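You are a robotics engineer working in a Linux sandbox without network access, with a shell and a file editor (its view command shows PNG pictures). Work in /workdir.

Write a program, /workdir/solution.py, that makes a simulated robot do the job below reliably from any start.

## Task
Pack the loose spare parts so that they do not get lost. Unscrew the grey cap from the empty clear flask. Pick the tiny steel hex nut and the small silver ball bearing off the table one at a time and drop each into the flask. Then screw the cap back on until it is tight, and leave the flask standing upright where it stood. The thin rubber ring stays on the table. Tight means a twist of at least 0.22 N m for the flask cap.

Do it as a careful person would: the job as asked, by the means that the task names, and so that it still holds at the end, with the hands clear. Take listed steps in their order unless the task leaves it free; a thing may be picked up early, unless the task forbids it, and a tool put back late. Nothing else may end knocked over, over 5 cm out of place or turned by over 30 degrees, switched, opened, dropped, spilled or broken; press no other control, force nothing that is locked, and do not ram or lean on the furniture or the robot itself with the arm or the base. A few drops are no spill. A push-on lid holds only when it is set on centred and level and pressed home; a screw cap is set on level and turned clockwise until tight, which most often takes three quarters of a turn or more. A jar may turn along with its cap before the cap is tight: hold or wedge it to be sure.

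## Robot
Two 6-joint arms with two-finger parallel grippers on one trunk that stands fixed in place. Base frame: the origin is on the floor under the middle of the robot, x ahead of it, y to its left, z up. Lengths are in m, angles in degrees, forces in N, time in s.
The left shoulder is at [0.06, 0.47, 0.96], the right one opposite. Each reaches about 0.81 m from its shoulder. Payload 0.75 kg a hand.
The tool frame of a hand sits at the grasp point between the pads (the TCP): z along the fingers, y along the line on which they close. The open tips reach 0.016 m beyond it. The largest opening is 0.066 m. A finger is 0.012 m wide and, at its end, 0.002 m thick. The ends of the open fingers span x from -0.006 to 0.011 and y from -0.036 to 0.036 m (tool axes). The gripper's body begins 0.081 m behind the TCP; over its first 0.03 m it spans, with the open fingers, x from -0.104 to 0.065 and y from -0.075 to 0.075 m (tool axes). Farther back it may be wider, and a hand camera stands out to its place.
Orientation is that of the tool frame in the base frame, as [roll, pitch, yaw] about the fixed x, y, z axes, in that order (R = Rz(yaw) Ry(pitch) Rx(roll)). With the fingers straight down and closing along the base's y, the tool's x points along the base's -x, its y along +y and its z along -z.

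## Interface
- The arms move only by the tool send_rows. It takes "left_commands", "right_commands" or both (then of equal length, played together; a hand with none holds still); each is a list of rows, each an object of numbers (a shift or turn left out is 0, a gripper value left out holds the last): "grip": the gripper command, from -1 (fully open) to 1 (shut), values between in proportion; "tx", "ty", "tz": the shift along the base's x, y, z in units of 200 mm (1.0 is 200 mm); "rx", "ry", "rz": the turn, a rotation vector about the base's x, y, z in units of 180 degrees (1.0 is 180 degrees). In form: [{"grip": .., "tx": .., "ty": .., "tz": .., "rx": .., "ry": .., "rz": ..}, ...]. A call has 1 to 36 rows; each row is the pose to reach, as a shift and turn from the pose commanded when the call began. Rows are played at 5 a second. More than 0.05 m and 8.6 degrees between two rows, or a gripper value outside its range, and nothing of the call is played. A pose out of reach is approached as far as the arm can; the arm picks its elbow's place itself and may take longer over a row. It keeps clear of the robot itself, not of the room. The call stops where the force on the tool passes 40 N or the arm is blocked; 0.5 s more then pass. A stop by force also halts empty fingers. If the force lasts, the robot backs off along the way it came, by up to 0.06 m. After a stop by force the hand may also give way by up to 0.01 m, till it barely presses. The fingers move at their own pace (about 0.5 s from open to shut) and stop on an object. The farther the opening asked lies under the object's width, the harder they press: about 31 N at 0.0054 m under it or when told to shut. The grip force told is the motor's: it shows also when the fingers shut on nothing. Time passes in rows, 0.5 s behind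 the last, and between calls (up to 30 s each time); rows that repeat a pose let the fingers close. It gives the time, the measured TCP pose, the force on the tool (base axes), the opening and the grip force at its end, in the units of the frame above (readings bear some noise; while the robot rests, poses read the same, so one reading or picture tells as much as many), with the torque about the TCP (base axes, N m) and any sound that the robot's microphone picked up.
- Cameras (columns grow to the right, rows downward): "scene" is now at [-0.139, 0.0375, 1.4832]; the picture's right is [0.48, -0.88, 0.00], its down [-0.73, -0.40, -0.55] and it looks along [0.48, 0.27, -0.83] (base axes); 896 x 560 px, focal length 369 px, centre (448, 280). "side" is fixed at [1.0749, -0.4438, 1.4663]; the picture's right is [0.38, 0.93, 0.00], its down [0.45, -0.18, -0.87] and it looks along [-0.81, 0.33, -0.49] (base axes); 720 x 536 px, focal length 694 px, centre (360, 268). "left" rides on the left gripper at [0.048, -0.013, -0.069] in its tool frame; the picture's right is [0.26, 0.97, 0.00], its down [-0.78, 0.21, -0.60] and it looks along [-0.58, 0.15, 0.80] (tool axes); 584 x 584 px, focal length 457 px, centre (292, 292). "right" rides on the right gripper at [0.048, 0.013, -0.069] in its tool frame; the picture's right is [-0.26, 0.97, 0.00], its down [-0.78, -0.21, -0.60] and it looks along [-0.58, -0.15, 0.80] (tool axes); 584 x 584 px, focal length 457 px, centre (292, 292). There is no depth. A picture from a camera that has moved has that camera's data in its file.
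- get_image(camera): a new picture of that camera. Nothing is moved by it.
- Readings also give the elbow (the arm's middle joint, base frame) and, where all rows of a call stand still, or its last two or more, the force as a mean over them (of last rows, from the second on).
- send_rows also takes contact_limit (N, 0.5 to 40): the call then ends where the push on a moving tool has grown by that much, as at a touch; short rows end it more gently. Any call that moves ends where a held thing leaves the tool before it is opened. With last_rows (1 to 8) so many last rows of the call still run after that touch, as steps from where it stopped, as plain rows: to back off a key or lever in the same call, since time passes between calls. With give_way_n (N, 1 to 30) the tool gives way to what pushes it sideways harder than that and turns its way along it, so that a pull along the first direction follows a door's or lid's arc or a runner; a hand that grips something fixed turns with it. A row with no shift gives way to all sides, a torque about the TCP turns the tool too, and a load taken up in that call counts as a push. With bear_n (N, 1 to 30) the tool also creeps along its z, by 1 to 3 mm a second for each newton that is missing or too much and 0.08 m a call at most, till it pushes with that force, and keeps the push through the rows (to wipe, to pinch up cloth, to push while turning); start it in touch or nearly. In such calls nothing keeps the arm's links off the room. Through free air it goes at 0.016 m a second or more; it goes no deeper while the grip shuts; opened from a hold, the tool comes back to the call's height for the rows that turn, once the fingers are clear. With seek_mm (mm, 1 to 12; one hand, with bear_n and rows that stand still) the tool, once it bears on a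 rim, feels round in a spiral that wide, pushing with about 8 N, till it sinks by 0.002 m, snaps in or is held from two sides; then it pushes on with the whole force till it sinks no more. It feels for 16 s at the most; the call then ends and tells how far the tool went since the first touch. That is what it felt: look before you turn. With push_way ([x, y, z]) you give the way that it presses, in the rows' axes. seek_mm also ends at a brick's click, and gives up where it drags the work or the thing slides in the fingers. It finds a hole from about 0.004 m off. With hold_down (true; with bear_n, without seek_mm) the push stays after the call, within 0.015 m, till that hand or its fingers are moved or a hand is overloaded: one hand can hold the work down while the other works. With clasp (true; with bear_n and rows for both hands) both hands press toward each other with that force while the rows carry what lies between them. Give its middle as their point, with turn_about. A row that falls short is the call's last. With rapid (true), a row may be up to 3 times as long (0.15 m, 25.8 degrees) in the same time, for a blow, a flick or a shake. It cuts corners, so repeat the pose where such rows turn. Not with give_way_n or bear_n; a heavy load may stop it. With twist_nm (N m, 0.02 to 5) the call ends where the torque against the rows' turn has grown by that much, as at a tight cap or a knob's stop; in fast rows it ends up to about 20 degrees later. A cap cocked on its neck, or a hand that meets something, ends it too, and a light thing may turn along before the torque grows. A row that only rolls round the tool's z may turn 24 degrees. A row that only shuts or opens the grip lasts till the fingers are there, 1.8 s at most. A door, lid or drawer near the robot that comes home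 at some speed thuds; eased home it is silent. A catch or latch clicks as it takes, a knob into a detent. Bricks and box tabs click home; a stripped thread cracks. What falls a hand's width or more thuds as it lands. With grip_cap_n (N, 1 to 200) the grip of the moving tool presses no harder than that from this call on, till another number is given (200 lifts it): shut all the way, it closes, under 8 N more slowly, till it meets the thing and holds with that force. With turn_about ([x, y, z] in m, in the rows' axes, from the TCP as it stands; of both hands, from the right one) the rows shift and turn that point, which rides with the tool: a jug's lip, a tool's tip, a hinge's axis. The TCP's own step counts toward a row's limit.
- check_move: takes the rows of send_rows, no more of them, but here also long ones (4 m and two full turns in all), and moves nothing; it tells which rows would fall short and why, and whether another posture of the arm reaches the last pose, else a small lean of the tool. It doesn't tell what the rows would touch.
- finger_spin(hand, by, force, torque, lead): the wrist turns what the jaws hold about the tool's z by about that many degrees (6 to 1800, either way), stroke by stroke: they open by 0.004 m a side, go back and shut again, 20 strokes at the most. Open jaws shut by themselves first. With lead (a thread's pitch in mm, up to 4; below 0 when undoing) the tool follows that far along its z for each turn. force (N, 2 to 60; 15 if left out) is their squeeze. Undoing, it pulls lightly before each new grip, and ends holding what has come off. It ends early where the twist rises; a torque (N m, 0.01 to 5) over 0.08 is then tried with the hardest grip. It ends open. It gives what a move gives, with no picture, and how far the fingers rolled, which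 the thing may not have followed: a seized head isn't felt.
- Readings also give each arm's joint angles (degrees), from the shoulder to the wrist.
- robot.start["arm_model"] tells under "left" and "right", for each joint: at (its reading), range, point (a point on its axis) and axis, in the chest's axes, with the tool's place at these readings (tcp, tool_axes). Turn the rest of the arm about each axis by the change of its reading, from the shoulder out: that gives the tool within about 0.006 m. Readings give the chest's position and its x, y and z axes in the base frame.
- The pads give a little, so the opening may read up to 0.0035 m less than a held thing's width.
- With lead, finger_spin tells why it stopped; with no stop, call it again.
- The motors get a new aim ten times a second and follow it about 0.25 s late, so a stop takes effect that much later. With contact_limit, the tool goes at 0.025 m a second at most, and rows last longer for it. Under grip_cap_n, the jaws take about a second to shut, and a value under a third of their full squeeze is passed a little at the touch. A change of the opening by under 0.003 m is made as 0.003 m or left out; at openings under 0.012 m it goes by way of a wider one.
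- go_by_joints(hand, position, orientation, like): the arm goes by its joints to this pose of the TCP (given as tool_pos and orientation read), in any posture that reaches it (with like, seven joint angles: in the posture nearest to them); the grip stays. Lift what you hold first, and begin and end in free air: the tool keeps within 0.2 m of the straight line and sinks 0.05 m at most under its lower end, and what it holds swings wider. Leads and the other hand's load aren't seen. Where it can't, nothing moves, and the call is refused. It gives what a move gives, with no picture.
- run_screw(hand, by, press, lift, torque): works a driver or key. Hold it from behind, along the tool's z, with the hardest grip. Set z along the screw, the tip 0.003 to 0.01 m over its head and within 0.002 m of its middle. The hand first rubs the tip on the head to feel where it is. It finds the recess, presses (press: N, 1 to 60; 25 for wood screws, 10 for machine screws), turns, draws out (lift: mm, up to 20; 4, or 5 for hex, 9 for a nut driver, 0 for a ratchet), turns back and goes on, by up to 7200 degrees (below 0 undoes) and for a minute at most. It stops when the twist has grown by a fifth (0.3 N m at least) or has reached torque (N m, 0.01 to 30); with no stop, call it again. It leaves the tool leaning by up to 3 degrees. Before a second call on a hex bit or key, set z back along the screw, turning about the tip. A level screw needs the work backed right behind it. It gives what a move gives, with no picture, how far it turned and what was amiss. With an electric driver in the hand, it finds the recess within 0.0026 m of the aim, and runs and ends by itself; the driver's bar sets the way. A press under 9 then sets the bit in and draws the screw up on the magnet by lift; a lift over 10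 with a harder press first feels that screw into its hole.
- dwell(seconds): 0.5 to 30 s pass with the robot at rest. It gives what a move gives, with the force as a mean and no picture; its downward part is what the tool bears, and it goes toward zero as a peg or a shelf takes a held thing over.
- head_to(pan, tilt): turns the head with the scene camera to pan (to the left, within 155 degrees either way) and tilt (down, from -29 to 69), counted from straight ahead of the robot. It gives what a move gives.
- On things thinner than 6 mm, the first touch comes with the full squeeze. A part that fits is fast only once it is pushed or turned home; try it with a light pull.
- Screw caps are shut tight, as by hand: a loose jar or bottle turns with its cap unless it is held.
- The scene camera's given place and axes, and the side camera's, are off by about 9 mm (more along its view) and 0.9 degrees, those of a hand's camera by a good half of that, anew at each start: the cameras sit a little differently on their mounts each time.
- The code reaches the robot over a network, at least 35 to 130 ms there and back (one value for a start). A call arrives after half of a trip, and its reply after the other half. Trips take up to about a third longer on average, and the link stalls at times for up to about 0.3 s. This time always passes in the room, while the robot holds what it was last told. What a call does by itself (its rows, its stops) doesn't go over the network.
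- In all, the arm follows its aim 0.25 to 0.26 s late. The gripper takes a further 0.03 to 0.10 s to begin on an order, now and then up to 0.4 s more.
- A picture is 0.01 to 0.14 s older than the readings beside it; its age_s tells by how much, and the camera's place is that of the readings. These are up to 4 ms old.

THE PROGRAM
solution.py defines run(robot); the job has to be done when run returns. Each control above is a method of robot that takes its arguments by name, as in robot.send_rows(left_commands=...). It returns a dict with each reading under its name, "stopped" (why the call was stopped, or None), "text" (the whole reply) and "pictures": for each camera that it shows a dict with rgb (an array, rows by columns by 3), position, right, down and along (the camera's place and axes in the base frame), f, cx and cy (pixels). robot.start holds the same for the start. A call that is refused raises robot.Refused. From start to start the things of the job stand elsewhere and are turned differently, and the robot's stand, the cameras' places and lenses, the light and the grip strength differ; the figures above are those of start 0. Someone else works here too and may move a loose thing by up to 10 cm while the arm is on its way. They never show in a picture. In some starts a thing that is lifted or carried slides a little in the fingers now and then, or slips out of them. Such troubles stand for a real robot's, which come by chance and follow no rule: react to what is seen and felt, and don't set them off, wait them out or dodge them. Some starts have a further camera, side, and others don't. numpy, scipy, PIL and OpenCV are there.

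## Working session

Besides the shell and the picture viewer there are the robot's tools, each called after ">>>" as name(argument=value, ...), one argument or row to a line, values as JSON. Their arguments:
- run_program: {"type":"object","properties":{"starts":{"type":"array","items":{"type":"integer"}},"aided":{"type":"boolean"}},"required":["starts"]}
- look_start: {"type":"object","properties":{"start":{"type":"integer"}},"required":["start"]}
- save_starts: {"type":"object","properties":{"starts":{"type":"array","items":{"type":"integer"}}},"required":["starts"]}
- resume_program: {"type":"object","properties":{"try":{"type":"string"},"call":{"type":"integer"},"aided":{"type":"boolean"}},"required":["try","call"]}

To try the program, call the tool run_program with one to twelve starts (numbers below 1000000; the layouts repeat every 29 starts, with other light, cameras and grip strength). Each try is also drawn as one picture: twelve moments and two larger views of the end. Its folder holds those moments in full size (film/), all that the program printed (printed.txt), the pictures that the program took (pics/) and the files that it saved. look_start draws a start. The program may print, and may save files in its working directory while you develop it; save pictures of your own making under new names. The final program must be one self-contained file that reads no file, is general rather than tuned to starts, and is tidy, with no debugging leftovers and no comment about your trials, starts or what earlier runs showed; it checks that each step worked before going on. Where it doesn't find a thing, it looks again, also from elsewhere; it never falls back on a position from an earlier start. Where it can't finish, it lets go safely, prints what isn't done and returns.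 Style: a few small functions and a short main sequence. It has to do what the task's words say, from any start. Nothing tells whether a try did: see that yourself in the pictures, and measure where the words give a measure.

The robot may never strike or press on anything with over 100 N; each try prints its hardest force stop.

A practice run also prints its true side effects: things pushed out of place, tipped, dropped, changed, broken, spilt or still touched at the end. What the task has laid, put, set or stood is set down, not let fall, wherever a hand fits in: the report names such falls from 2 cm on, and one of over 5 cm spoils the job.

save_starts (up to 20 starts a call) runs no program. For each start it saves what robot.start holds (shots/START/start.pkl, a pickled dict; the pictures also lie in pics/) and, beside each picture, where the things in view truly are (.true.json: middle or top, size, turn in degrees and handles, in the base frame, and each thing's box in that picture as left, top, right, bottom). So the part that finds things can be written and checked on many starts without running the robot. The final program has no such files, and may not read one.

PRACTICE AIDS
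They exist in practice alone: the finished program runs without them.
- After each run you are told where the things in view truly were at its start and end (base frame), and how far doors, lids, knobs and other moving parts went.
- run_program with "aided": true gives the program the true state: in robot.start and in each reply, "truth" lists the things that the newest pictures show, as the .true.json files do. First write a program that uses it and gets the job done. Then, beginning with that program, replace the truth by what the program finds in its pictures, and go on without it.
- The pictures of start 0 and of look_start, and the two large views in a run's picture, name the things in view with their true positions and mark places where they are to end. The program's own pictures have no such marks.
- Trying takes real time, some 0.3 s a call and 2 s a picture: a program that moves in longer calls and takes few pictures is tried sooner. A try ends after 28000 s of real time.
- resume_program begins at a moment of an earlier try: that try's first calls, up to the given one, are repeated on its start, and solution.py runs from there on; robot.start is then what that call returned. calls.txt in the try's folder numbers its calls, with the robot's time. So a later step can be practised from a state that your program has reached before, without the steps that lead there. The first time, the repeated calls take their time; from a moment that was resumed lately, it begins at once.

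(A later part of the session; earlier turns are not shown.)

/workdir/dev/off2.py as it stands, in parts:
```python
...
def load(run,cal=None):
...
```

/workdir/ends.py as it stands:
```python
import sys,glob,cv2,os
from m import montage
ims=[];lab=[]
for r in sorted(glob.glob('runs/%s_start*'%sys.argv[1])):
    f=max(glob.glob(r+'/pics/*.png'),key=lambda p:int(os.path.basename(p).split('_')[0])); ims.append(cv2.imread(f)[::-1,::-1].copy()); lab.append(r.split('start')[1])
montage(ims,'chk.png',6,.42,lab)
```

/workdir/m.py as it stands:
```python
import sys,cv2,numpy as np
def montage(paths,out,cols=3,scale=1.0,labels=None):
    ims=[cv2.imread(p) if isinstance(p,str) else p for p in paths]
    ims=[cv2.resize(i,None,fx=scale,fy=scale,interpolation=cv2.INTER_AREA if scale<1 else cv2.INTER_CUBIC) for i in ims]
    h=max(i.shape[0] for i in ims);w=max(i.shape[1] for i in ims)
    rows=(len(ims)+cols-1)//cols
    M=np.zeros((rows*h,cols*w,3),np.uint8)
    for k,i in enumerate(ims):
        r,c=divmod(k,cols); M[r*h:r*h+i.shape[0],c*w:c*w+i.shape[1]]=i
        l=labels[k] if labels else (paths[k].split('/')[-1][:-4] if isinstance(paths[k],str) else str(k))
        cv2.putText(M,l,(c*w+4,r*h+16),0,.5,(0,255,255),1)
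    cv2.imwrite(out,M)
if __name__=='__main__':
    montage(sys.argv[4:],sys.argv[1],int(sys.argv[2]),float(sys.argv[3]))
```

```bash
cd /workdir && sed -n 520,1030p solution.py
```

```text
    def misses(errors):
        rig.errors[:] = errors
        places, axes = map(np.array, zip(*[view.pose() for view in views]))
        rays = skew(np.einsum("nij,nj->ni", axes[i], a), np.einsum("nij,nj->ni", axes[j], b), places[j] - places[i])
        corners = np.ravel([view.project(TIPS, view.mount()) - seen for view, seen in tips])
        return np.r_[rays * views[-1].f / (1 + 0.15 * size), corners / 4]

    errors, trust = np.zeros(30), np.r_[np.ones(len(i)), [8] * 8]
    for scale in 20, 20, 8, 8, 3, 3, 1.5, 1, 1, 0.7, 0.5, 0.5:
        miss = misses(errors)
        weight = trust / (1 + (miss / scale) ** 2) / scale
        jac = np.transpose([misses(errors + nudge) - miss for nudge in 1e-6 * np.eye(30)]) / 1e-6
        system = np.r_[jac * weight[:, None], np.diag(1 / usual)]
        errors -= np.linalg.lstsq(system, np.r_[miss * weight, errors / usual], rcond=None)[0]
    if np.median(np.abs(misses(errors))) > 0.6:
        raise Trouble("the arms could not be calibrated")


# ---------------------------------------------------------------- the table and the ways over it

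def outside(value, low, high=np.inf):
    return np.maximum(np.maximum(low - value, value - high), 0)


class Bench:
    """Where the things stand, and where the arms have room."""

    def __init__(self, rig):
        self.rig, self.spots, self.packed, self.home = rig, {}, set(), None
        self.capped, self.unsure, self.surveys = True, True, 0
        self.grid = Grid([0.55, 0, TABLE], 0.65, 0.005)
        self.margin = None   # distance from the edge of the bare top
        self.stored = np.ones(self.grid.points.shape[:2])   # and from the bins on it

    def survey(self):
        """Finds all things anew. The first survey also calibrates the arms and maps the table."""
        views, self.surveys = self.rig.survey(self.surveys), self.surveys + 1
        if self.margin is None:
            calibrate(self.rig, views)
            bare, ahead = bare_table(views[0], self.grid), self.grid.points[..., 0]
            self.margin, self.stored = (cv2.distanceTransform(mask, cv2.DIST_L2, 5) * self.grid.step
                                        for mask in (bare, bare | (ahead < ahead[bare > 0].min() + 0.2)))
        self.find(views)
        self.unsure = False

    def find(self, views):
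        """Notes where the things stand. The cap is on the flask if it shows better there than on the table."""
        grid = Grid([0.55, 0, TABLE], 0.42, 0.0012)
        allowed = self.grid.sample(cv2.dilate(self.margin, disc(9)), grid.points) > 0
        spot, score = search(views, CAP, Grid(grid.middle + UP * SEAT, 0.42, grid.step), allowed)
        self.spots, self.capped = {}, score > max(search(views, CAP, grid, allowed)[1], 0.35 if self.capped else 0.5)
        if self.capped:
            self.note(CAP, spot)
        for thing, least in (FLASK, 0.24), (CAP, 0.4), (BEARING, 0.42), (RING, 0.25), (NUT, 0.05):
            if thing not in self.spots and thing not in self.packed:
                spot, score = search(views, thing, grid, allowed)
                if score > least:
                    self.note(thing, spot)
                    allowed = allowed & (apart(grid.points, spot) > thing.width / 2)
            if thing is CAP and CAP in self.spots:
                for view in views:
                    view.overlook(CAP, self.spots[CAP])

    def note(self, thing, spot):
        if self.capped and thing in (FLASK, CAP):
            self.spots[FLASK] = spot - UP * SEAT * (thing is CAP)
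            self.spots[CAP] = self.spots[FLASK] + UP * SEAT
        else:
            self.spots[thing] = spot

    def spot(self, thing):
        """The middle of the thing's foot."""
        if thing not in self.spots:
            raise Trouble(f"the {thing.name} was not found")
        return self.spots[thing]

    def sight(self, arm, thing):
        """Measures a thing's place anew with the hand's camera."""
        view, grid = self.rig.look(arm), Grid(self.spot(thing), 0.06, 0.0008)
        if thing is NUT and CAP in self.spots:
            view.overlook(CAP, self.spots[CAP])
        spot, score = pinpoint(view, thing, search([view], thing, grid, apart(grid.points, grid.middle) < 0.018)[0])
        if score < {BEARING: 0.42, CAP: 0.25, FLASK: 0.15, NUT: 0.1}[thing]:   # the nut may stand on its edge
            raise Trouble(f"the {thing.name} is not where it was")
        self.note(thing, spot)
        return view

    def clearance(self, arm, q, ignored=()):
        """The least gap between the arm and the things, the bins, the table or the other arm."""
        middles, radii = arm.spheres(q)
        other = self.rig.other(arm)
        others, sizes = other.spheres(other.q)
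        over = middles[:, 2] - TABLE
        gaps = [(np.linalg.norm(middles[:, None] - others, axis=2) - sizes).min(axis=1) + 0.02,
                np.hypot(self.grid.sample(self.stored, middles) + 0.01, outside(over, 0, 0.13)),
                np.where(radii > 0.025, over + 0.01, 1)]
        for thing, spot in self.spots.items():
            if thing not in ignored:
                gaps.append(np.hypot(outside(apart(middles, spot), 0, thing.width / 2),
                                     outside(middles[:, 2], 0, spot[2] + thing.height)))
        return (np.min(gaps, axis=0) - radii).min()

    def plan(self, thing, spot, arms, leans=LEANS, yaws=YAWS, backs=None, ignored=()):
        """The arm, lean and yaw that have the most room to take or leave the thing at this spot."""
        grasp, options = GRASPS[thing], []
        for arm, lean, yaw in itertools.product(arms, leans, yaws):
            if abs(yaw) * lean < 0.6:
                path = [arm.posture(spot + UP * grasp.height, grasp.point + UP * back, lean, yaw)
                        for back in (*(backs or grasp.backs), -0.005)]
                if all(q is not None and q[2] > 0.6 and q[4] > 0.15 for q in path):
                    room = min(0.03, *(self.clearance(arm, q, (thing, *ignored)) for q in path))
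                    stretch = max(outside(q[2], BENT) for q in path)
                    if room > 0:
                        options.append((room - 0.012 * lean - 0.002 * abs(yaw) - 0.04 * stretch, arm, lean, yaw))
        if not options:
            raise Trouble(f"no hand has room for the {thing.name} at {np.round(spot, 2)}")
        return max(options, key=lambda option: option[0])[1:]

    def travel(self, arm, goal, opening=None):
        """Moves the arm to these joint readings, high over all things."""
        def raised(q):
            for _ in range(40):
                middles, radii = arm.spheres(q)
                if min(middles[:, 2] - radii) > TABLE + 0.22 and self.clearance(arm, q) > 0.03:
                    break
                q = q + [0, -0.015, 0.01 * (q[2] < BENT), 0, 0, 0]
            return q
        for pace in 1, 0.8, 0.6:   # rows can stall where the wrist passes through straight
            arm.follow([*map(raised, np.linspace(arm.q, goal, 6)), goal], opening, rest=2, pace=pace)
            if np.abs(arm.q - goal).max() < 0.12:
                return
        raise Trouble(f"the {arm.side} arm does not get where it is sent")

    def crowding(self, thing, room):
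        """For each grid point, by how much the thing would stand too near the table's edge or the other things."""
        gaps = [apart(self.grid.points, spot) + (other is RING) * room / 2
                for other, spot in self.spots.items() if other is not thing and not (self.capped and other is CAP)]
        return 5 * outside(self.margin, 0.07) + sum(outside(gap, room) + 4 * outside(gap, room / 2) for gap in gaps)

    def station(self, reach):
        """The arm that is to hold the flask, and a roomy place for it within this reach of the other arm."""
        points, options = self.grid.points, []
        for holder in self.rig.arms:
            worker = self.rig.other(holder).shoulder
            cost = apart(points, self.spot(FLASK)) + 4 * self.crowding(FLASK, 0.14)
            cost += 9 * outside(apart(points, worker), 0.3, reach) + 5 * outside(apart(points, holder.shoulder), 0.52, 0.68)
            for span in [apart(spot, holder.shoulder) for spot in (self.spot(FLASK), self.home) if spot is not None]:
                cost += 20 * outside(span, 0.5) + 80 * outside(span, 0, 0.76)
            if CAP in self.spots and not self.capped:
                cost += 20 * outside(apart(self.spot(CAP), worker), 0, 0.55)
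            options.append((cost.min(), holder, np.float64(points.reshape(-1, 3)[cost.argmin()])))
        return min(options, key=lambda option: option[0])[1:]

    def cap_place(self, arm):
        """A spot for the cap within easy reach of the arm, with room around it."""
        points, other = self.grid.points, self.rig.other(arm)
        cost = (0.3 * apart(points, arm.pose()[0]) + self.crowding(CAP, 0.16) + outside(self.margin, 0.12)
                + 3 * outside(apart(points, arm.shoulder), 0.3, 0.46) + outside(apart(points, other.pose()[0]), 0.16))
        return np.r_[points.reshape(-1, 3)[cost.argmin()][:2], self.spot(FLASK)[2]]


# ---------------------------------------------------------------- handling

def pose_for(arm, target, point, lean, yaw):
    q = arm.posture(target, point, lean, yaw)
    if q is None:
        raise Trouble(f"the {arm.side} arm does not reach {np.round(target, 2)}")
    return q


def shift(arm, way, **options):
    arm.line(arm.pose()[0] + way, **options)


def holds(arm):
    return arm.load is not None and -0.008 < arm.width - arm.load.width < 0.003


def check_hold(arm):
    if not holds(arm):
        raise Trouble(f"the {arm.load.name} is not in the {arm.side} hand")


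def close_on(bench, arm, thing, lean):
    for opening in thing.width + 0.003, thing.width - 0.003, 0:
        arm.grip(opening)
    p, rot = arm.pose()
    arm.load, arm.lean = thing, lean
    arm.point = rot.T @ (bench.spot(thing) + UP * GRASPS[thing].height - p) * [1, 0, 1]
    check_hold(arm)


def take(bench, thing, arm, lean, yaw):
    """Steers the hand to the thing by its camera and closes it. Leaning fingers reach a little further."""
    grasp = GRASPS[thing]
    point = grasp.point + 0.004 * np.sin(lean) * np.array([np.cos(lean), 0, -np.sin(lean)])

    def goal(back):
        return pose_for(arm, bench.spot(thing) + UP * grasp.height, point + UP * back, lean, yaw)

    far, near = grasp.backs
    bench.travel(arm, goal(far), grasp.opening)
    view = bench.sight(arm, thing)
    if thing is NUT:
        square = yaw + askew(view, bench.spot(NUT), arm.pose()[1][:, 1])
        with contextlib.suppress(Trouble):
            yaw = bench.plan(NUT, bench.spot(NUT), [arm], [lean], [square])[2]
    arm.line(*arm.pose(goal(near)), rest=2)
    if thing is not NUT or lean < 0.8:   # seen from that low, the nut's distance does not show
        bench.sight(arm, thing)
    arm.settle(*arm.pose(goal(near)), within=0.0015)
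    arm.line(*arm.pose(goal(0)), step=0.006)
    if thing is CAP:
        arm.settle(*arm.pose(goal(0)))
    close_on(bench, arm, thing, lean)


def back_off(arm, distance):
    shift(arm, -arm.pose()[1][:, 2] * distance, step=0.01, rest=2)


def let_go(arm):
    """Opens the hand and backs it away along its fingers."""
    arm.grip(GRASPS[arm.load].opening if arm.load else max(arm.width, 0.02))
    arm.load = None
    p, rot = arm.pose()
    if p[2] < TABLE + 0.22:
        with contextlib.suppress(Trouble):
            back_off(arm, 0.04 if rot[2, 2] < -0.3 else 0.06)


def withdraw(bench, arm):
    let_go(arm)
    bench.travel(arm, PARK, FULL_OPEN)


def put_down(bench, arm):
    """Sets what the hand holds on its spot on the table."""
    spot = bench.spot(arm.load)
    _, lean, yaw = bench.plan(arm.load, spot, [arm], [arm.lean])
    bench.travel(arm, pose_for(arm, spot + UP * 0.03, arm.point, lean, yaw))
    p, rot = arm.pose(pose_for(arm, spot, arm.point, lean, yaw))
    for _ in range(2):   # friction may end the first go early
        if arm.pose()[0][2] > p[2] + 0.002:
            arm.line(p - UP * 0.003, rot, step=0.004, contact_limit=20)
    check_hold(arm)


def stand(holder, spot):
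    """Moves the flask low over the table onto the spot. Tells if it met the table early, as after a slide in the fingers."""
    p, rot = holder.pose(pose_for(holder, spot + UP * GRASPS[FLASK].height, holder.point, holder.lean, 0))
    shift(holder, UP * 0.016, step=0.005)
    holder.line(p + UP * 0.016, rot)
    holder.line(p - UP * 0.003, rot, step=0.004)
    if holder.pose()[0][2] > p[2] + 0.002:
        shift(holder, -UP * 0.005)
    check_hold(holder)
    early = holder.pose()[0][2] - p[2]
    if early > 0.003:
        shift(holder, UP * early)   # takes the pressure off
    return early > 0.003


def set_upright(bench, holder, spot):
    """Turns the hand till the flask, which may have swung in the fingers, stands upright on the spot."""
    for _ in range(3):
        lean, foot = collar(bench.rig.look(holder))
        if abs(lean - holder.lean) < 0.09:
            return
        holder.point = foot + turn([0, np.pi - lean, 0])[2] * GRASPS[FLASK].height
        holder.lean = np.clip(lean, *np.radians([55, 95]))
        stand(holder, spot)


def carry(bench, holder, place):
    """Stands the flask on the place, and takes it anew if it has slid on the way."""
    spot = np.r_[place[:2], bench.spot(FLASK)[2]]
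    if apart(spot, bench.spot(FLASK)) > 0.008:
        slid = stand(holder, spot)
        if slid:
            set_upright(bench, holder, spot)
        p, rot = holder.pose()
        bench.note(FLASK, np.r_[(p + rot @ holder.point)[:2], spot[2]])
        if slid:
            holder.grip(FULL_OPEN)
            take(bench, FLASK, holder, SIDEWAYS, 0)


def hold_flask(bench, reach=0.47):
    """One arm takes the flask to where the other can work on it. Gives both arms."""
    holder, place = bench.station(reach)
    take(bench, FLASK, holder, SIDEWAYS, 0)
    if bench.home is None:
        bench.home = bench.spot(FLASK)
    carry(bench, holder, place)
    return holder, bench.rig.other(holder)


def roll(arm, angle, **options):
    """Turns the hand about its fingers, as far as its range allows: an angle over 0 shuts a cap."""
    end = np.clip(arm.q[5] + angle * arm.sense, -STROKE, STROKE)
    return arm.follow([np.r_[arm.q[:5], end]], **options)


def regrip(arm, way):
    """Takes the cap anew, ready for a full stroke that way."""
    arm.grip(FULL_OPEN)
    roll(arm, -way * 2 * STROKE)
    arm.grip(0)
    check_hold(arm)


def unscrew(holder, worker):
    """Turns the cap until it comes up without the flask."""
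    roll(worker, -0.7, pace=0.5)
    if worker.twist > FIRM:
        raise Trouble("the flask turns along with its cap")
    for _ in range(4):
        roll(worker, -2 * STROKE, pace=0.8)
        low, held = worker.pose()[0], holder.pose()[0]
        shift(worker, UP * 0.018, step=0.004)
        if worker.pose()[0][2] > low[2] + 0.011 and holder.pose()[0][2] < held[2] + 0.002:
            return
        worker.line(low)
        regrip(worker, -1)
    raise Trouble("the cap does not come off")


def sight_held_cap(bench, arm):
    """Measures where the cap's foot is in the fingers, and the lean that levels it: it may have slid or swung."""
    view, (p, rot) = bench.rig.look(arm), arm.pose()
    view.fingers = []
    spot, score = max((pinpoint(view, CAP, p + rot @ arm.point - UP * slide) for slide in (0, 0.01)), key=lambda fit: fit[1])
    if score < 0.3:
        raise Trouble("the cap is askew in the fingers")
    grid, feet = Grid(spot, 0.035, 0.0003), spot + np.linspace(-0.006, 0.006, 41)[:, None] * rot[:, 0]
    foot = feet[grid.sample(likeness(view, CAP._replace(level=0), grid)[0], feet).argmax()]
    axis = rot.T @ (foot - spot - UP * CAP.height)
    arm.point, arm.lean = rot.T @ (foot - p), np.arctan2(axis[0], axis[2])


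def seat_cap(bench, worker):
    """Lowers the cap over the flask's neck; where it meets the rim instead, lifts it and tries a little aside."""
    def goal(gap, aside=0):
        return pose_for(worker, bench.spot(FLASK) + UP * (RIM + gap) + aside, worker.point, worker.lean, WOUND)

    def sinks(gap, aside):
        p, rot = worker.pose(goal(gap, aside))
        worker.line(p, rot, step=0.003)
        return worker.pose()[0][2] < p[2] + 0.005

    bench.travel(worker, goal(0.03))
    for aside in ASIDES:
        for gap in 0.015, 0.005:
            check_hold(worker)
            sight_held_cap(bench, worker)
            bench.sight(worker, FLASK)
            worker.line(*worker.pose(goal(gap, aside)), rest=2)
        worker.settle(*worker.pose(goal(0.004, aside)), within=0.0007)
        if sinks(-0.009, aside) and sinks(SEAT - RIM + 0.003, aside):
            return
        worker.line(*worker.pose(goal(0.02)), step=0.005, rest=2)
    raise Trouble("the cap does not go on the neck")


def tighten(worker):
    """Turns the cap briskly until it resists, then in nudges until it resists firmly."""
    shift(worker, -UP * 0.003)
    resists, firm = False, 0
    for _ in range(50):
        if worker.q[5] * worker.sense > STROKE - 0.05:
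            regrip(worker, 1)
        if resists:
            roll(worker, 0.05)
            resists, firm = -worker.twist > 0.2, firm + 1 if -worker.twist > FIRM else 0
            if firm == 3 or -worker.twist > 1.5 * FIRM:
                return
        else:
            resists = roll(worker, 0.9, pace=0.5, twist_nm=0.2) or -worker.twist > 0.17
    raise Trouble("the cap does not get tight")


# ---------------------------------------------------------------- the job

def open_flask(bench):
    if CAP not in bench.spots:
        raise Trouble("the cap is seen neither on the flask nor on the table")
    if bench.capped:
        holder, worker = hold_flask(bench)
        take(bench, CAP, worker, 0, -WOUND)
        unscrew(holder, worker)
        bench.capped = False
        bench.note(CAP, bench.cap_place(worker))
        back_off(worker, 0.035)
        put_down(bench, worker)
        withdraw(bench, worker)
        withdraw(bench, holder)


def drop_in(bench, arm):
    """Lifts the part in the hand and lets it go just over the flask's mouth."""
    back_off(arm, 0.035)
    check_hold(arm)
    mouth = bench.spot(FLASK) + UP * RIM
    _, lean, yaw = bench.plan(arm.load, mouth + UP * 0.02, [arm], LEANS[:-1], backs=[0.06], ignored=[FLASK])
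    over = RIM + {NUT: 0.013, BEARING: 0.007}[arm.load] + arm.load.width / 2 * np.sin(abs(lean - arm.lean))

    def goal(height, back=0):
        return pose_for(arm, bench.spot(FLASK) + UP * height, arm.point + UP * back, lean, yaw)

    bench.travel(arm, goal(FLASK.level, 0.11))
    bench.sight(arm, FLASK)
    arm.line(*arm.pose(goal(FLASK.level, 0.08)), rest=2)
    bench.sight(arm, FLASK)
    arm.line(*arm.pose(goal(over + 0.006)))
    arm.settle(*arm.pose(goal(over)))
    arm.grip(arm.width + 0.011)   # fingers that open wide could catch in the mouth
    with contextlib.suppress(Trouble):
        shift(arm, UP * 0.02)


def pack(bench, part):
    """Drops the part into the flask, and sees that it then lies on the flask's floor."""
    if bench.capped:
        raise Trouble("the flask is shut")
    if apart(bench.spot(part), bench.spot(FLASK)) < 0.11:
        withdraw(bench, hold_flask(bench, reach=0.64)[0])   # makes room for the hand
    before, (arm, lean, yaw) = bench.rig.look(), bench.plan(part, bench.spot(part), bench.rig.arms)
    take(bench, part, arm, lean, yaw)
    try:
        drop_in(bench, arm)
    except Trouble:
        if holds(arm):
            raise
        print(f"the {part.name} slipped out of the fingers")   # it may have fallen into the flask all the same
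    withdraw(bench, arm)
    if darkening(before, bench.rig.look(), bench.spot(FLASK), part) < 0.085:
        raise Trouble(f"the {part.name} is not seen in the flask")
    bench.packed.add(part)
    del bench.spots[part]


def close_flask(bench):
    holder, worker = hold_flask(bench)
    if not bench.capped:
        take(bench, CAP, *bench.plan(CAP, bench.spot(CAP), [worker], [0]))
        back_off(worker, 0.03)
        seat_cap(bench, worker)
        bench.capped = True
        bench.note(FLASK, bench.spot(FLASK))
        let_go(worker)
    take(bench, CAP, worker, 0, WOUND)
    tighten(worker)
    withdraw(bench, worker)


def bring_home(bench):
    """Stands the flask where it first stood, and sees that it stays there with the hand open."""
    holder = next((arm for arm in bench.rig.arms if arm.load is FLASK), None)
    if holder is None:
        holder = bench.station(np.inf)[0]
        take(bench, FLASK, holder, SIDEWAYS, 0)
    carry(bench, holder, bench.home)
    let_go(holder)
    bench.sight(holder, FLASK)
    bench.travel(holder, PARK)
    if apart(bench.spot(FLASK), bench.home) > 0.02:
        raise Trouble("the flask is not at its place")


def recover(bench):
    """Sets down what the hands hold and parks the arms, the one that may hold the flask last."""
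    for arm in sorted(bench.rig.arms, key=lambda arm: arm.load is FLASK):
        if holds(arm) and arm.load is not FLASK and not (arm.load is CAP and bench.capped):
            put_down(bench, arm)
        withdraw(bench, arm)


def attempt(bench, step, *things):
    """Does a step; when it goes wrong, clears the hands, looks at everything anew and tries again."""
    for _ in range(6):
        try:
            if bench.unsure:
                recover(bench)
                bench.survey()
            step(bench, *things)
            return True
        except Trouble as trouble:
            print(f"{trouble}; looking again")
            bench.unsure = True
    return False


def run(robot):
    bench = Bench(Rig(robot))
    steps = {"unscrew the cap": [open_flask], "pack the nut": [pack, NUT], "pack the bearing": [pack, BEARING],
             "screw the cap on tight": [close_flask], "stand the flask at its place": [bring_home]}
    undone = [name for name, step in steps.items() if not attempt(bench, *step)]
    if bench.unsure:
        with contextlib.suppress(Trouble):
            recover(bench)
    print("Not done: " + ", ".join(undone) if undone else "The job is done.")
```

```bash
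cd /workdir && python3 ends.py 067 && ls runs | grep ^067 && ls runs/067_start8727 && for r in runs/067_*; do echo "== $r"; cat $r/printed.txt; done
```

```text
067_start11600
067_start11601
067_start11602
067_start11603
067_start11604
067_start11605
067_start11606
067_start8724
067_start8725
067_start8726
067_start8727
067_start8728
calls.txt
film
film.png
pics
printed.txt
solution.py
== runs/067_start11600
the bearing is not where it was; looking again
The job is done.
== runs/067_start11601
the nut is not where it was; looking again
The job is done.
== runs/067_start11602
The job is done.
== runs/067_start11603
the bearing is not where it was; looking again
The job is done.
== runs/067_start11604
The job is done.
== runs/067_start11605
the nut slipped out of the fingers
the nut is not seen in the flask; looking again
no hand has room for the nut at [ 0.88 -0.22  0.8 ]; looking again
no hand has room for the nut at [ 0.88 -0.22  0.8 ]; looking again
no hand has room for the nut at [ 0.88 -0.22  0.8 ]; looking again
no hand has room for the nut at [ 0.88 -0.22  0.8 ]; looking again
no hand has room for the nut at [ 0.88 -0.22  0.8 ]; looking again
Not done: pack the nut
== runs/067_start11606
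the nut is not where it was; looking again
The job is done.
== runs/067_start8724
The job is done.
== runs/067_start8725
The job is done.
== runs/067_start8726
the bearing is not where it was; looking again
The job is done.
== runs/067_start8727
the bearing is not where it was; looking again
The job is done.
== runs/067_start8728
The job is done.
```

View /workdir/chk.png

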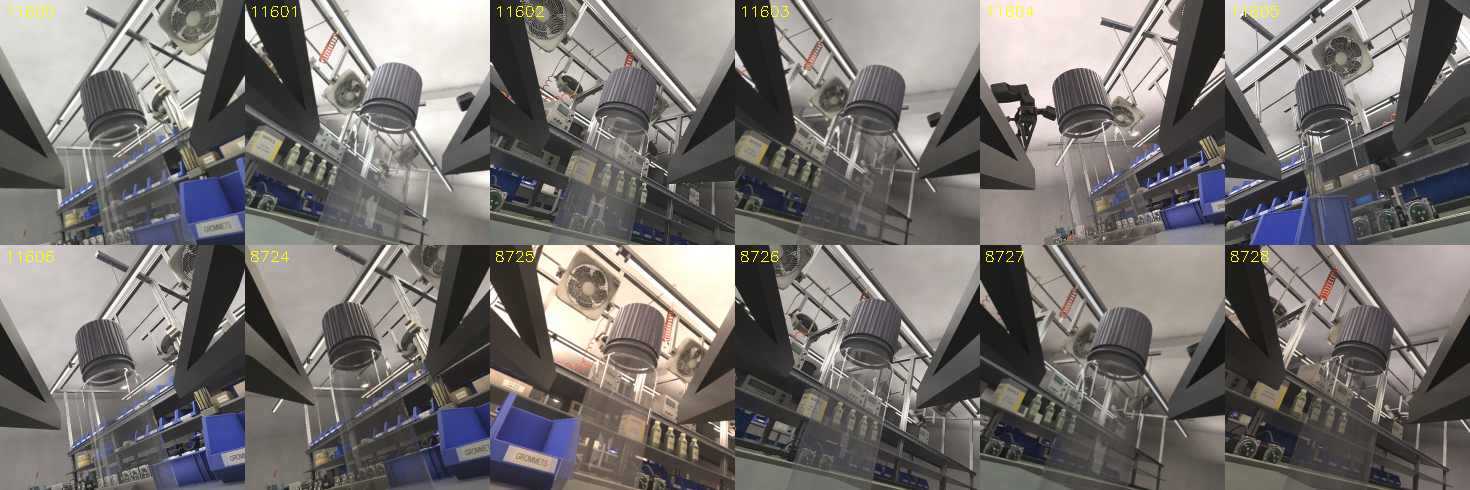

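```bash
cd /workdir && ls runs/067_start8727/pics | grep png | tr '\n' ' '; ls runs/067_start8727/film; cat m.py; tail -5 runs/067_start8727/calls.txt | cut -c1-200
```

```text
000_left.png 000_right.png 000_scene.png 000_side.png 007_scene.png 009_left.png 012_left.png 014_left.png 017_left.png 019_left.png 022_left.png 024_left.png 027_left.png 029_left.png 031_left.png 035_right.png 038_right.png 040_right.png 043_right.png 045_right.png 048_right.png 050_right.png 053_right.png 055_right.png 057_right.png 062_left.png 064_left.png 079_left.png 083_left.png 085_left.png 093_right.png 095_right.png 126_scene.png 128_right.png 130_right.png 139_right.png 142_right.png 152_scene.png 153_scene.png 155_left.png 157_left.png 165_scene.png 167_left.png 169_left.png 171_left.png 173_left.png 176_left.png 178_left.png 180_left.png 182_left.png 184_left.png 186_left.png 190_right.png 192_right.png 194_right.png 196_right.png 198_right.png 200_right.png 203_right.png 205_right.png 207_right.png 209_right.png 214_left.png 216_left.png 231_scene.png 233_right.png 235_right.png 246_right.png 248_right.png 258_scene.png 260_left.png 262_left.png 273_right.png 275_right.png 286_right.png 287_right.png 289_right.png 290_right.png 298_right.png 300_right.png 324_left.png 00_0s.png
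01_22s.png
02_51s.png
03_95s.png
04_122s.png
05_154s.png
06_199s.png
07_239s.png
08_277s.png
09_353s.png
10_435s.png
11_536s.png
import sys,cv2,numpy as np
def montage(paths,out,cols=3,scale=1.0,labels=None):
    ims=[cv2.imread(p) if isinstance(p,str) else p for p in paths]
    ims=[cv2.resize(i,None,fx=scale,fy=scale,interpolation=cv2.INTER_AREA if scale<1 else cv2.INTER_CUBIC) for i in ims]
    h=max(i.shape[0] for i in ims);w=max(i.shape[1] for i in ims)
    rows=(len(ims)+cols-1)//cols
    M=np.zeros((rows*h,cols*w,3),np.uint8)
    for k,i in enumerate(ims):
        r,c=divmod(k,cols); M[r*h:r*h+i.shape[0],c*w:c*w+i.shape[1]]=i
        l=labels[k] if labels else (paths[k].split('/')[-1][:-4] if isinstance(paths[k],str) else str(k))
        cv2.putText(M,l,(c*w+4,r*h+16),0,.5,(0,255,255),1)
    cv2.imwrite(out,M)
if __name__=='__main__':
    montage(sys.argv[4:],sys.argv[1],int(sys.argv[2]),float(sys.argv[3]))
282 525.4 s send_rows
283 527.2 s send_rows
284 529.4 s send_rows
285 529.5 s get_image
286 536.2 s send_rows
```

View /workdir/runs/067_start8727/film.png

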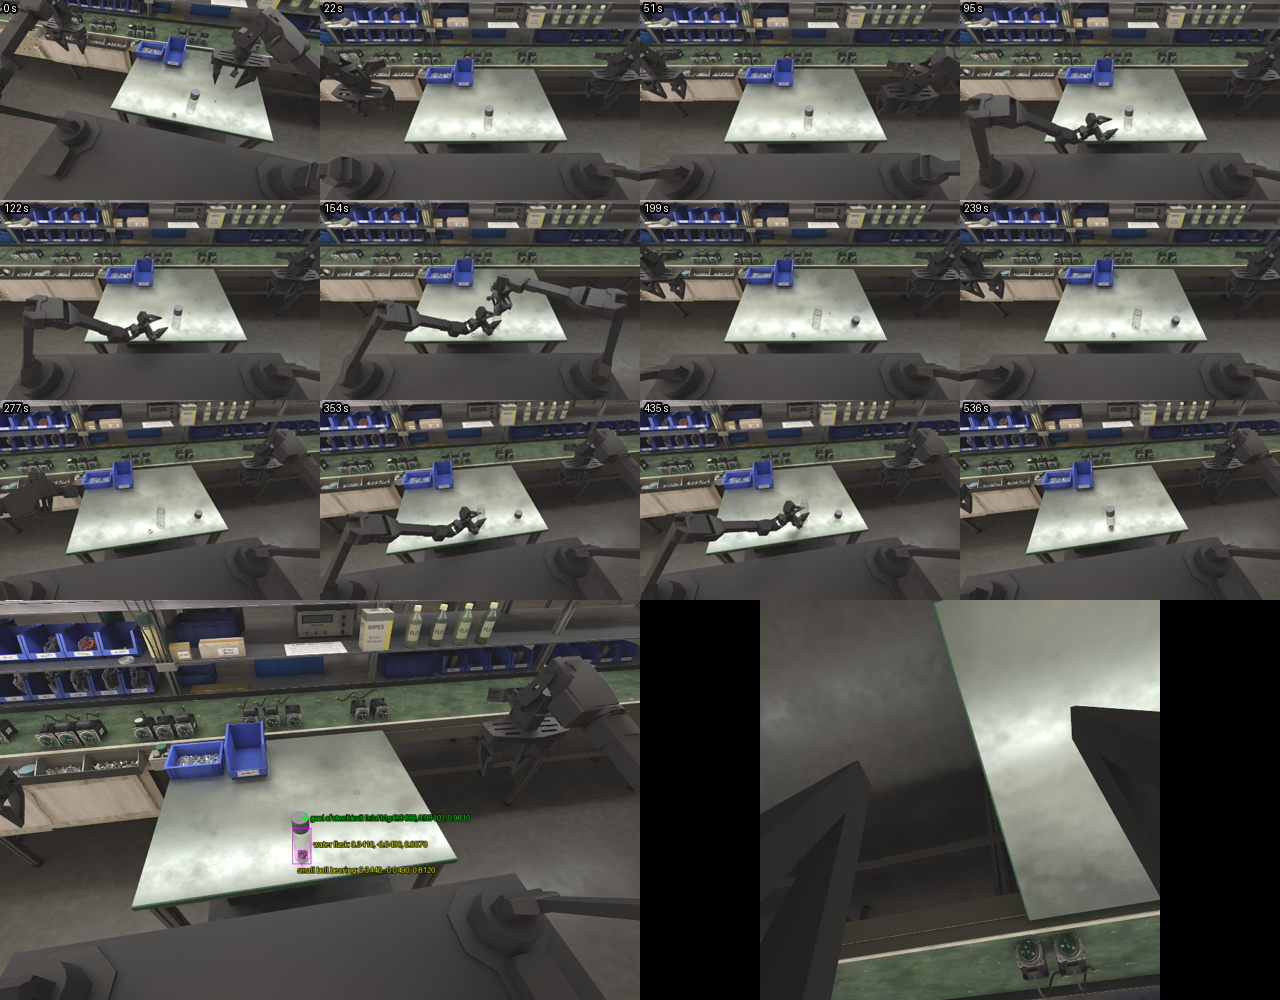

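```bash
cd /workdir && cat > /tmp/crop.py <<'E'
import json,cv2,numpy as np,sys
sys.path.insert(0,'/workdir')
from m import montage
ims=[];lab=[]
for n in ['126','152','231','258']:
    f=f'runs/067_start8727/pics/{n}_scene'
    j=json.load(open(f+'.json')); im=cv2.imread(f+'.png')
    if n=='126': print(j)
    cam=j.get('camera',j)
    p=np.array(cam['position']);R=np.array([cam['right'],cam['down'],cam['along']])
    s=R@(np.array([0.345,-0.07,0.83])-p); u=s[:2]/s[2]*cam['f']+[cam['cx'],cam['cy']]
    x,y=map(int,u); ims.append(im[y-50:y+40,x-50:x+50]); lab.append(n)
montage(ims,'chk_end.png',4,4,lab)
E
python3 /tmp/crop.py
```

```text
{'position': [-0.1165, -0.0, 1.5001], 'right': [-0.0005, -1.0, 0.0], 'down': [-0.7061, 0.0003, -0.7081], 'along': [0.7081, -0.0003, -0.7061], 'f': 396.8, 'cx': 448.0, 'cy': 280.0, 'age_s': 0.03}
```

View /workdir/chk_end.png

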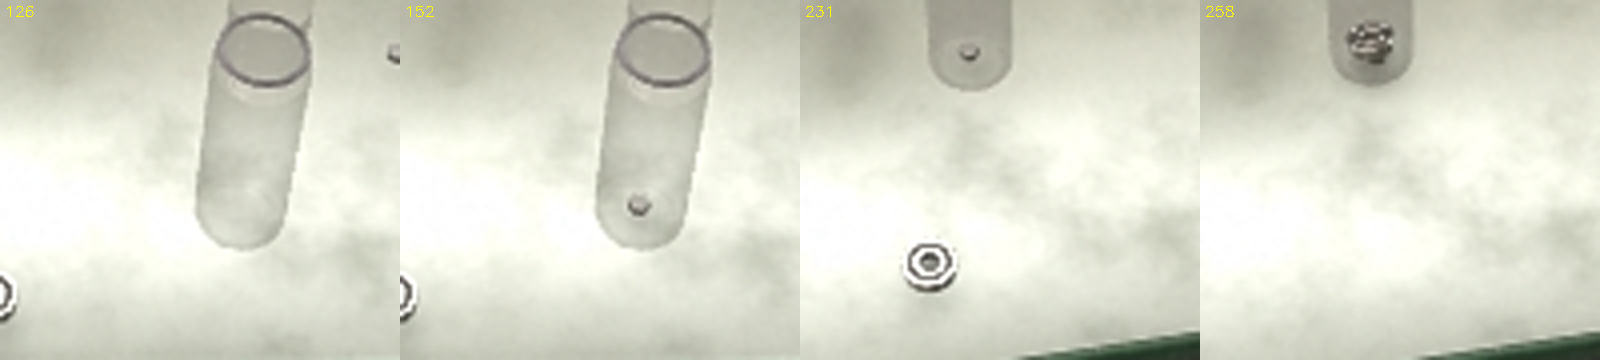

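>>> run_program(
  starts=[11607,11608,11609,11610,11611,11612,11613,11614,11615,11616,11617,11618],
)

```text
start 11607: the program ran to its end; ended at 367 s after 192 calls; force stops 0; side effects: none; picture: runs/068_start11607/film.png
truly, at the start (base frame, m): water flask middle [0.488, -0.111, 0.887], turned -176.0 degrees; small ball bearing middle [0.343, 0.007, 0.804], turned 14.0 degrees; steel nut middle [0.55, -0.207, 0.802], turned -137.0 degrees; flask cap middle [0.488, -0.111, 0.959], turned -176.0 degrees
truly, at the end (base frame, m): water flask middle [0.487, -0.109, 0.887], turned -176.0 degrees; small ball bearing middle [0.482, -0.108, 0.808], turned -27.0 degrees; steel nut middle [0.501, -0.112, 0.806], turned 161.0 degrees
The job is done.

start 11608: the program ran to its end; ended at 385 s after 196 calls; force stops 0; side effects: none; picture: runs/068_start11608/film.png
truly, at the start (base frame, m): water flask middle [0.352, 0.183, 0.887], turned 172.0 degrees; small ball bearing middle [0.472, 0.201, 0.804], turned 32.0 degrees; steel nut middle [0.497, -0.048, 0.802], turned -154.0 degrees; flask cap middle [0.352, 0.183, 0.959], turned 172.0 degrees
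truly, at the end (base frame, m): water flask middle [0.351, 0.178, 0.887], turned 174.0 degrees; small ball bearing middle [0.35, 0.172, 0.808], turned 92.0 degrees; steel nut middle [0.342, 0.19, 0.806], turned -142.0 degrees; flask cap middle [0.351, 0.178, 0.96], turned -139.0 degrees
the bearing slipped out of the fingers
The job is done.

start 11609: the program ran to its end; ended at 371 s after 187 calls; force stops 0; side effects: none; picture: runs/068_start11609/film.png
truly, at the start (base frame, m): water flask middle [0.287, 0.209, 0.887], turned 4.0 degrees; small ball bearing middle [0.37, 0.299, 0.804], turned -10.0 degrees; steel nut middle [0.458, -0.042, 0.802], turned -35.0 degrees; flask cap middle [0.287, 0.209, 0.959], turned 4.0 degrees
truly, at the end (base frame, m): water flask middle [0.287, 0.209, 0.887], turned 6.0 degrees; small ball bearing middle [0.291, 0.211, 0.811], turned -39.0 degrees; steel nut middle [0.28, 0.206, 0.806], turned -50.0 degrees; flask cap middle [0.287, 0.209, 0.96], turned 49.0 degrees
truly, parts that move: second fan switch turns from -9 (shut) to 9 (open) degrees: -9 at the start, -9 to -9 on the way, -9 at the end; second belt advance button slides from 0 (shut) to 5 (open) mm: -0 at the start, -0 to -0 on the way, -0 at the end
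The job is done.

start 11610: the program ran to its end; ended at 414 s after 211 calls; force stops 0; side effects: none; picture: runs/068_start11610/film.png
truly, at the start (base frame, m): water flask middle [0.31, -0.063, 0.887], turned -122.0 degrees; small ball bearing middle [0.349, 0.003, 0.804], turned 69.0 degrees; steel nut middle [0.401, -0.087, 0.802], turned 178.0 degrees; flask cap middle [0.31, -0.063, 0.959], turned -122.0 degrees; o-ring middle [0.486, -0.3, 0.801], turned -90.0 degrees
truly, at the end (base frame, m): water flask middle [0.31, -0.059, 0.887], turned -119.0 degrees; small ball bearing middle [0.313, -0.051, 0.818], turned -179.0 degrees; steel nut middle [0.316, -0.071, 0.806], turned -117.0 degrees; o-ring middle [0.486, -0.3, 0.801], turned -90.0 degrees; flask cap middle [0.31, -0.059, 0.96], turned -64.0 degrees
The job is done.

start 11611: the program ran to its end; ended at 413 s after 221 calls; force stops 0; side effects: none; picture: runs/068_start11611/film.png
truly, at the start (base frame, m): water flask middle [0.525, -0.066, 0.887], turned 142.0 degrees; small ball bearing middle [0.554, 0.082, 0.804], turned 49.0 degrees; steel nut middle [0.572, -0.169, 0.802], turned 156.0 degrees; flask cap middle [0.525, -0.066, 0.959], turned 142.0 degrees
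truly, at the end (base frame, m): water flask middle [0.525, -0.065, 0.887], turned 138.0 degrees; small ball bearing middle [0.523, -0.062, 0.811], turned 17.0 degrees; steel nut middle [0.522, -0.063, 0.806], turned 176.0 degrees
The job is done.

start 11612: the program ran to its end; ended at 386 s after 191 calls; force stops 0; side effects: none; picture: runs/068_start11612/film.png
truly, at the start (base frame, m): water flask middle [0.359, 0.021, 0.887], turned -39.0 degrees; small ball bearing middle [0.362, 0.115, 0.804], turned -179.0 degrees; steel nut middle [0.53, -0.064, 0.802], turned -168.0 degrees; flask cap middle [0.359, 0.021, 0.959], turned -39.0 degrees; o-ring middle [0.53, -0.149, 0.801], turned -90.0 degrees
truly, at the end (base frame, m): water flask middle [0.356, 0.028, 0.887], turned -39.0 degrees; small ball bearing middle [0.348, 0.034, 0.818], turned -66.0 degrees
The job is done.

start 11613: the program ran to its end; ended at 506 s after 273 calls; force stops 0; side effects: none; picture: runs/068_start11613/film.png
truly, at the start (base frame, m): water flask middle [0.265, -0.089, 0.887], turned -106.0 degrees; small ball bearing middle [0.245, 0.017, 0.804], turned -169.0 degrees; steel nut middle [0.294, -0.206, 0.802], turned -83.0 degrees; flask cap middle [0.265, -0.089, 0.959], turned -106.0 degrees; o-ring middle [0.466, -0.3, 0.801], turned -90.0 degrees
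truly, at the end (base frame, m): water flask middle [0.263, -0.089, 0.887], turned -107.0 degrees; small ball bearing middle [0.264, -0.086, 0.812], turned -170.0 degrees; steel nut middle [0.264, -0.082, 0.806], turned 91.0 degrees; flask cap middle [0.263, -0.089, 0.96], turned -35.0 degrees; o-ring middle [0.466, -0.3, 0.801], turned -90.0 degrees
the nut is not where it was; looking again
The job is done.

start 11614: the program ran to its end; ended at 473 s after 247 calls; force stops 0; side effects: none; picture: runs/068_start11614/film.png
truly, at the start (base frame, m): water flask middle [0.411, 0.133, 0.887], turned -49.0 degrees; small ball bearing middle [0.463, 0.239, 0.804], turned 30.0 degrees; steel nut middle [0.501, -0.045, 0.802], turned -42.0 degrees; flask cap middle [0.411, 0.133, 0.959], turned -49.0 degrees
truly, at the end (base frame, m): water flask middle [0.41, 0.13, 0.887], turned -50.0 degrees; small ball bearing middle [0.407, 0.135, 0.811], turned -75.0 degrees; steel nut middle [0.404, 0.116, 0.806], turned 34.0 degrees; flask cap middle [0.41, 0.13, 0.96], turned 4.0 degrees
the nut is not in the right hand; looking again
The job is done.

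start 11615: the program ran to its end; ended at 510 s after 265 calls; force stops 0; side effects: none; picture: runs/068_start11615/film.png
truly, at the start (base frame, m): water flask middle [0.327, 0.024, 0.887], turned -91.0 degrees; small ball bearing middle [0.468, 0.178, 0.804], turned 152.0 degrees; steel nut middle [0.53, -0.155, 0.802], turned 15.0 degrees; flask cap middle [0.327, 0.024, 0.959], turned -91.0 degrees
truly, at the end (base frame, m): water flask middle [0.327, 0.019, 0.887], turned -91.0 degrees; small ball bearing middle [0.326, 0.022, 0.811], turned 132.0 degrees; steel nut middle [0.33, 0.011, 0.806], turned -147.0 degrees
the nut is not in the right hand; looking again
The job is done.

start 11616: the program ran to its end; ended at 516 s after 266 calls; force stops 0; side effects: none; picture: runs/068_start11616/film.png
truly, at the start (base frame, m): water flask middle [0.337, -0.004, 0.887], turned 73.0 degrees; small ball bearing middle [0.293, 0.073, 0.804], turned 23.0 degrees; steel nut middle [0.432, -0.116, 0.802], turned 178.0 degrees; flask cap middle [0.337, -0.004, 0.959], turned 73.0 degrees
truly, at the end (base frame, m): water flask middle [0.333, 0.001, 0.887], turned 74.0 degrees; small ball bearing middle [0.33, -0.004, 0.808], turned -21.0 degrees; steel nut middle [0.33, 0.016, 0.806], turned -14.0 degrees; o-ring middle [0.484, -0.3, 0.801], turned -90.0 degrees
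the nut is not where it was; looking again
The job is done.

start 11617: the program ran to its end; ended at 496 s after 262 calls; force stops 1, the hardest at 40 N; side effects: none; picture: runs/068_start11617/film.png
truly, at the start (base frame, m): water flask middle [0.41, -0.027, 0.887], turned -108.0 degrees; small ball bearing middle [0.334, 0.208, 0.804], turned 121.0 degrees; steel nut middle [0.466, -0.155, 0.802], turned -172.0 degrees; flask cap middle [0.41, -0.027, 0.959], turned -108.0 degrees
truly, at the end (base frame, m): water flask middle [0.411, -0.026, 0.887], turned -108.0 degrees; small ball bearing middle [0.416, -0.029, 0.808], turned 98.0 degrees
the bearing slipped out of the fingers
the bearing is not seen in the flask; looking again
The job is done.

start 11618: the program ran to its end; ended at 403 s after 210 calls; force stops 0; side effects: none; picture: runs/068_start11618/film.png
truly, at the start (base frame, m): water flask middle [0.301, 0.095, 0.887], turned 97.0 degrees; small ball bearing middle [0.371, 0.252, 0.804], turned -81.0 degrees; steel nut middle [0.555, -0.065, 0.802], turned -135.0 degrees; flask cap middle [0.301, 0.095, 0.959], turned 97.0 degrees
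truly, at the end (base frame, m): water flask middle [0.3, 0.094, 0.887], turned 94.0 degrees; small ball bearing middle [0.306, 0.094, 0.818], turned -149.0 degrees; steel nut middle [0.296, 0.108, 0.806], turned -117.0 degrees; flask cap middle [0.3, 0.094, 0.96], turned 152.0 degrees
The job is done.
```

```bash
cd /workdir && python3 ends.py 068 && cat > drops.py <<'E'
import json,cv2,numpy as np,sys,glob,os
from m import montage
# drops.py batch start x y [start x y ...]: the flask's floor in each scene picture
b=sys.argv[1]; a=sys.argv[2:]; ims=[];lab=[]
for s in a:
    fs=sorted(glob.glob(f'runs/{b}_start{s}/pics/*_scene.png'),key=lambda p:int(os.path.basename(p).split('_')[0]))[2:]
    for f in fs:
        im=cv2.imread(f); ims.append(im[250:450,300:600]); lab.append(s+' '+os.path.basename(f)[:3])
montage(ims,'chk_end.png',3,2,lab)
E
python3 drops.py 068 11612 11617; for s in 11614 11615 11617; do ls runs/068_start$s/pics | grep png | tr '\n' ' '; echo; done
```

```text
000_left.png 000_right.png 000_scene.png 000_side.png 007_scene.png 009_left.png 012_left.png 014_left.png 017_left.png 019_left.png 022_left.png 024_left.png 027_left.png 029_left.png 031_left.png 035_right.png 038_right.png 040_right.png 043_right.png 045_right.png 048_right.png 050_right.png 053_right.png 055_right.png 057_right.png 062_right.png 064_right.png 077_left.png 079_left.png 108_scene.png 110_right.png 113_right.png 128_scene.png 130_left.png 132_left.png 134_left.png 137_left.png 139_left.png 141_left.png 143_left.png 145_left.png 148_left.png 150_left.png 153_right.png 155_right.png 158_right.png 160_right.png 162_right.png 164_right.png 166_right.png 169_right.png 171_right.png 173_right.png 175_scene.png 177_right.png 179_right.png 187_right.png 189_right.png 197_scene.png 198_scene.png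 200_left.png 202_left.png 212_left.png 214_left.png 223_scene.png 225_right.png 227_right.png 234_left.png 236_left.png 244_left.png 245_left.png 248_left.png 249_left.png 256_left.png 258_left.png 282_right.png 
000_left.png 000_right.png 000_scene.png 000_side.png 008_scene.png 010_left.png 013_left.png 015_left.png 018_left.png 020_left.png 023_left.png 025_left.png 028_left.png 030_left.png 032_left.png 036_right.png 039_right.png 041_right.png 044_right.png 046_right.png 049_right.png 051_right.png 054_right.png 056_right.png 058_right.png 066_right.png 068_right.png 082_left.png 084_left.png 109_scene.png 111_right.png 113_right.png 130_scene.png 132_left.png 134_left.png 136_left.png 139_left.png 141_left.png 143_left.png 145_left.png 147_left.png 150_left.png 152_left.png 155_right.png 157_right.png 160_right.png 162_right.png 164_right.png 166_right.png 168_right.png 171_right.png 173_right.png 175_right.png 177_scene.png 179_right.png 181_right.png 191_right.png 193_right.png 202_scene.png 203_scene.png 205_left.png 207_left.png 218_left.png 220_left.png 232_scene.png 234_right.png 236_right.png 243_left.png 245_left.png 256_left.png 257_left.png 259_left.png 260_left.png 267_left.png 269_left.png 302_right.png 
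000_left.png 000_right.png 000_scene.png 000_side.png 008_scene.png 010_left.png 013_left.png 015_left.png 018_left.png 020_left.png 023_left.png 025_left.png 028_left.png 030_left.png 032_left.png 036_right.png 039_right.png 041_right.png 044_right.png 046_right.png 049_right.png 051_right.png 054_right.png 056_right.png 058_right.png 063_left.png 065_left.png 079_right.png 081_right.png 108_scene.png 110_right.png 112_right.png 123_right.png 125_right.png 134_scene.png 135_scene.png 137_left.png 139_left.png 152_scene.png 158_scene.png 160_left.png 162_left.png 164_left.png 166_left.png 169_left.png 171_left.png 173_left.png 175_left.png 177_left.png 179_left.png 183_right.png 185_right.png 187_right.png 189_right.png 191_right.png 193_right.png 196_right.png 198_right.png 200_right.png 202_right.png 204_scene.png 206_left.png 208_left.png 219_left.png 221_left.png 231_scene.png 233_left.png 235_left.png 243_right.png 245_right.png 256_right.png 257_right.png 259_right.png 260_right.png 271_right.png 273_right.png 297_left.png 
```

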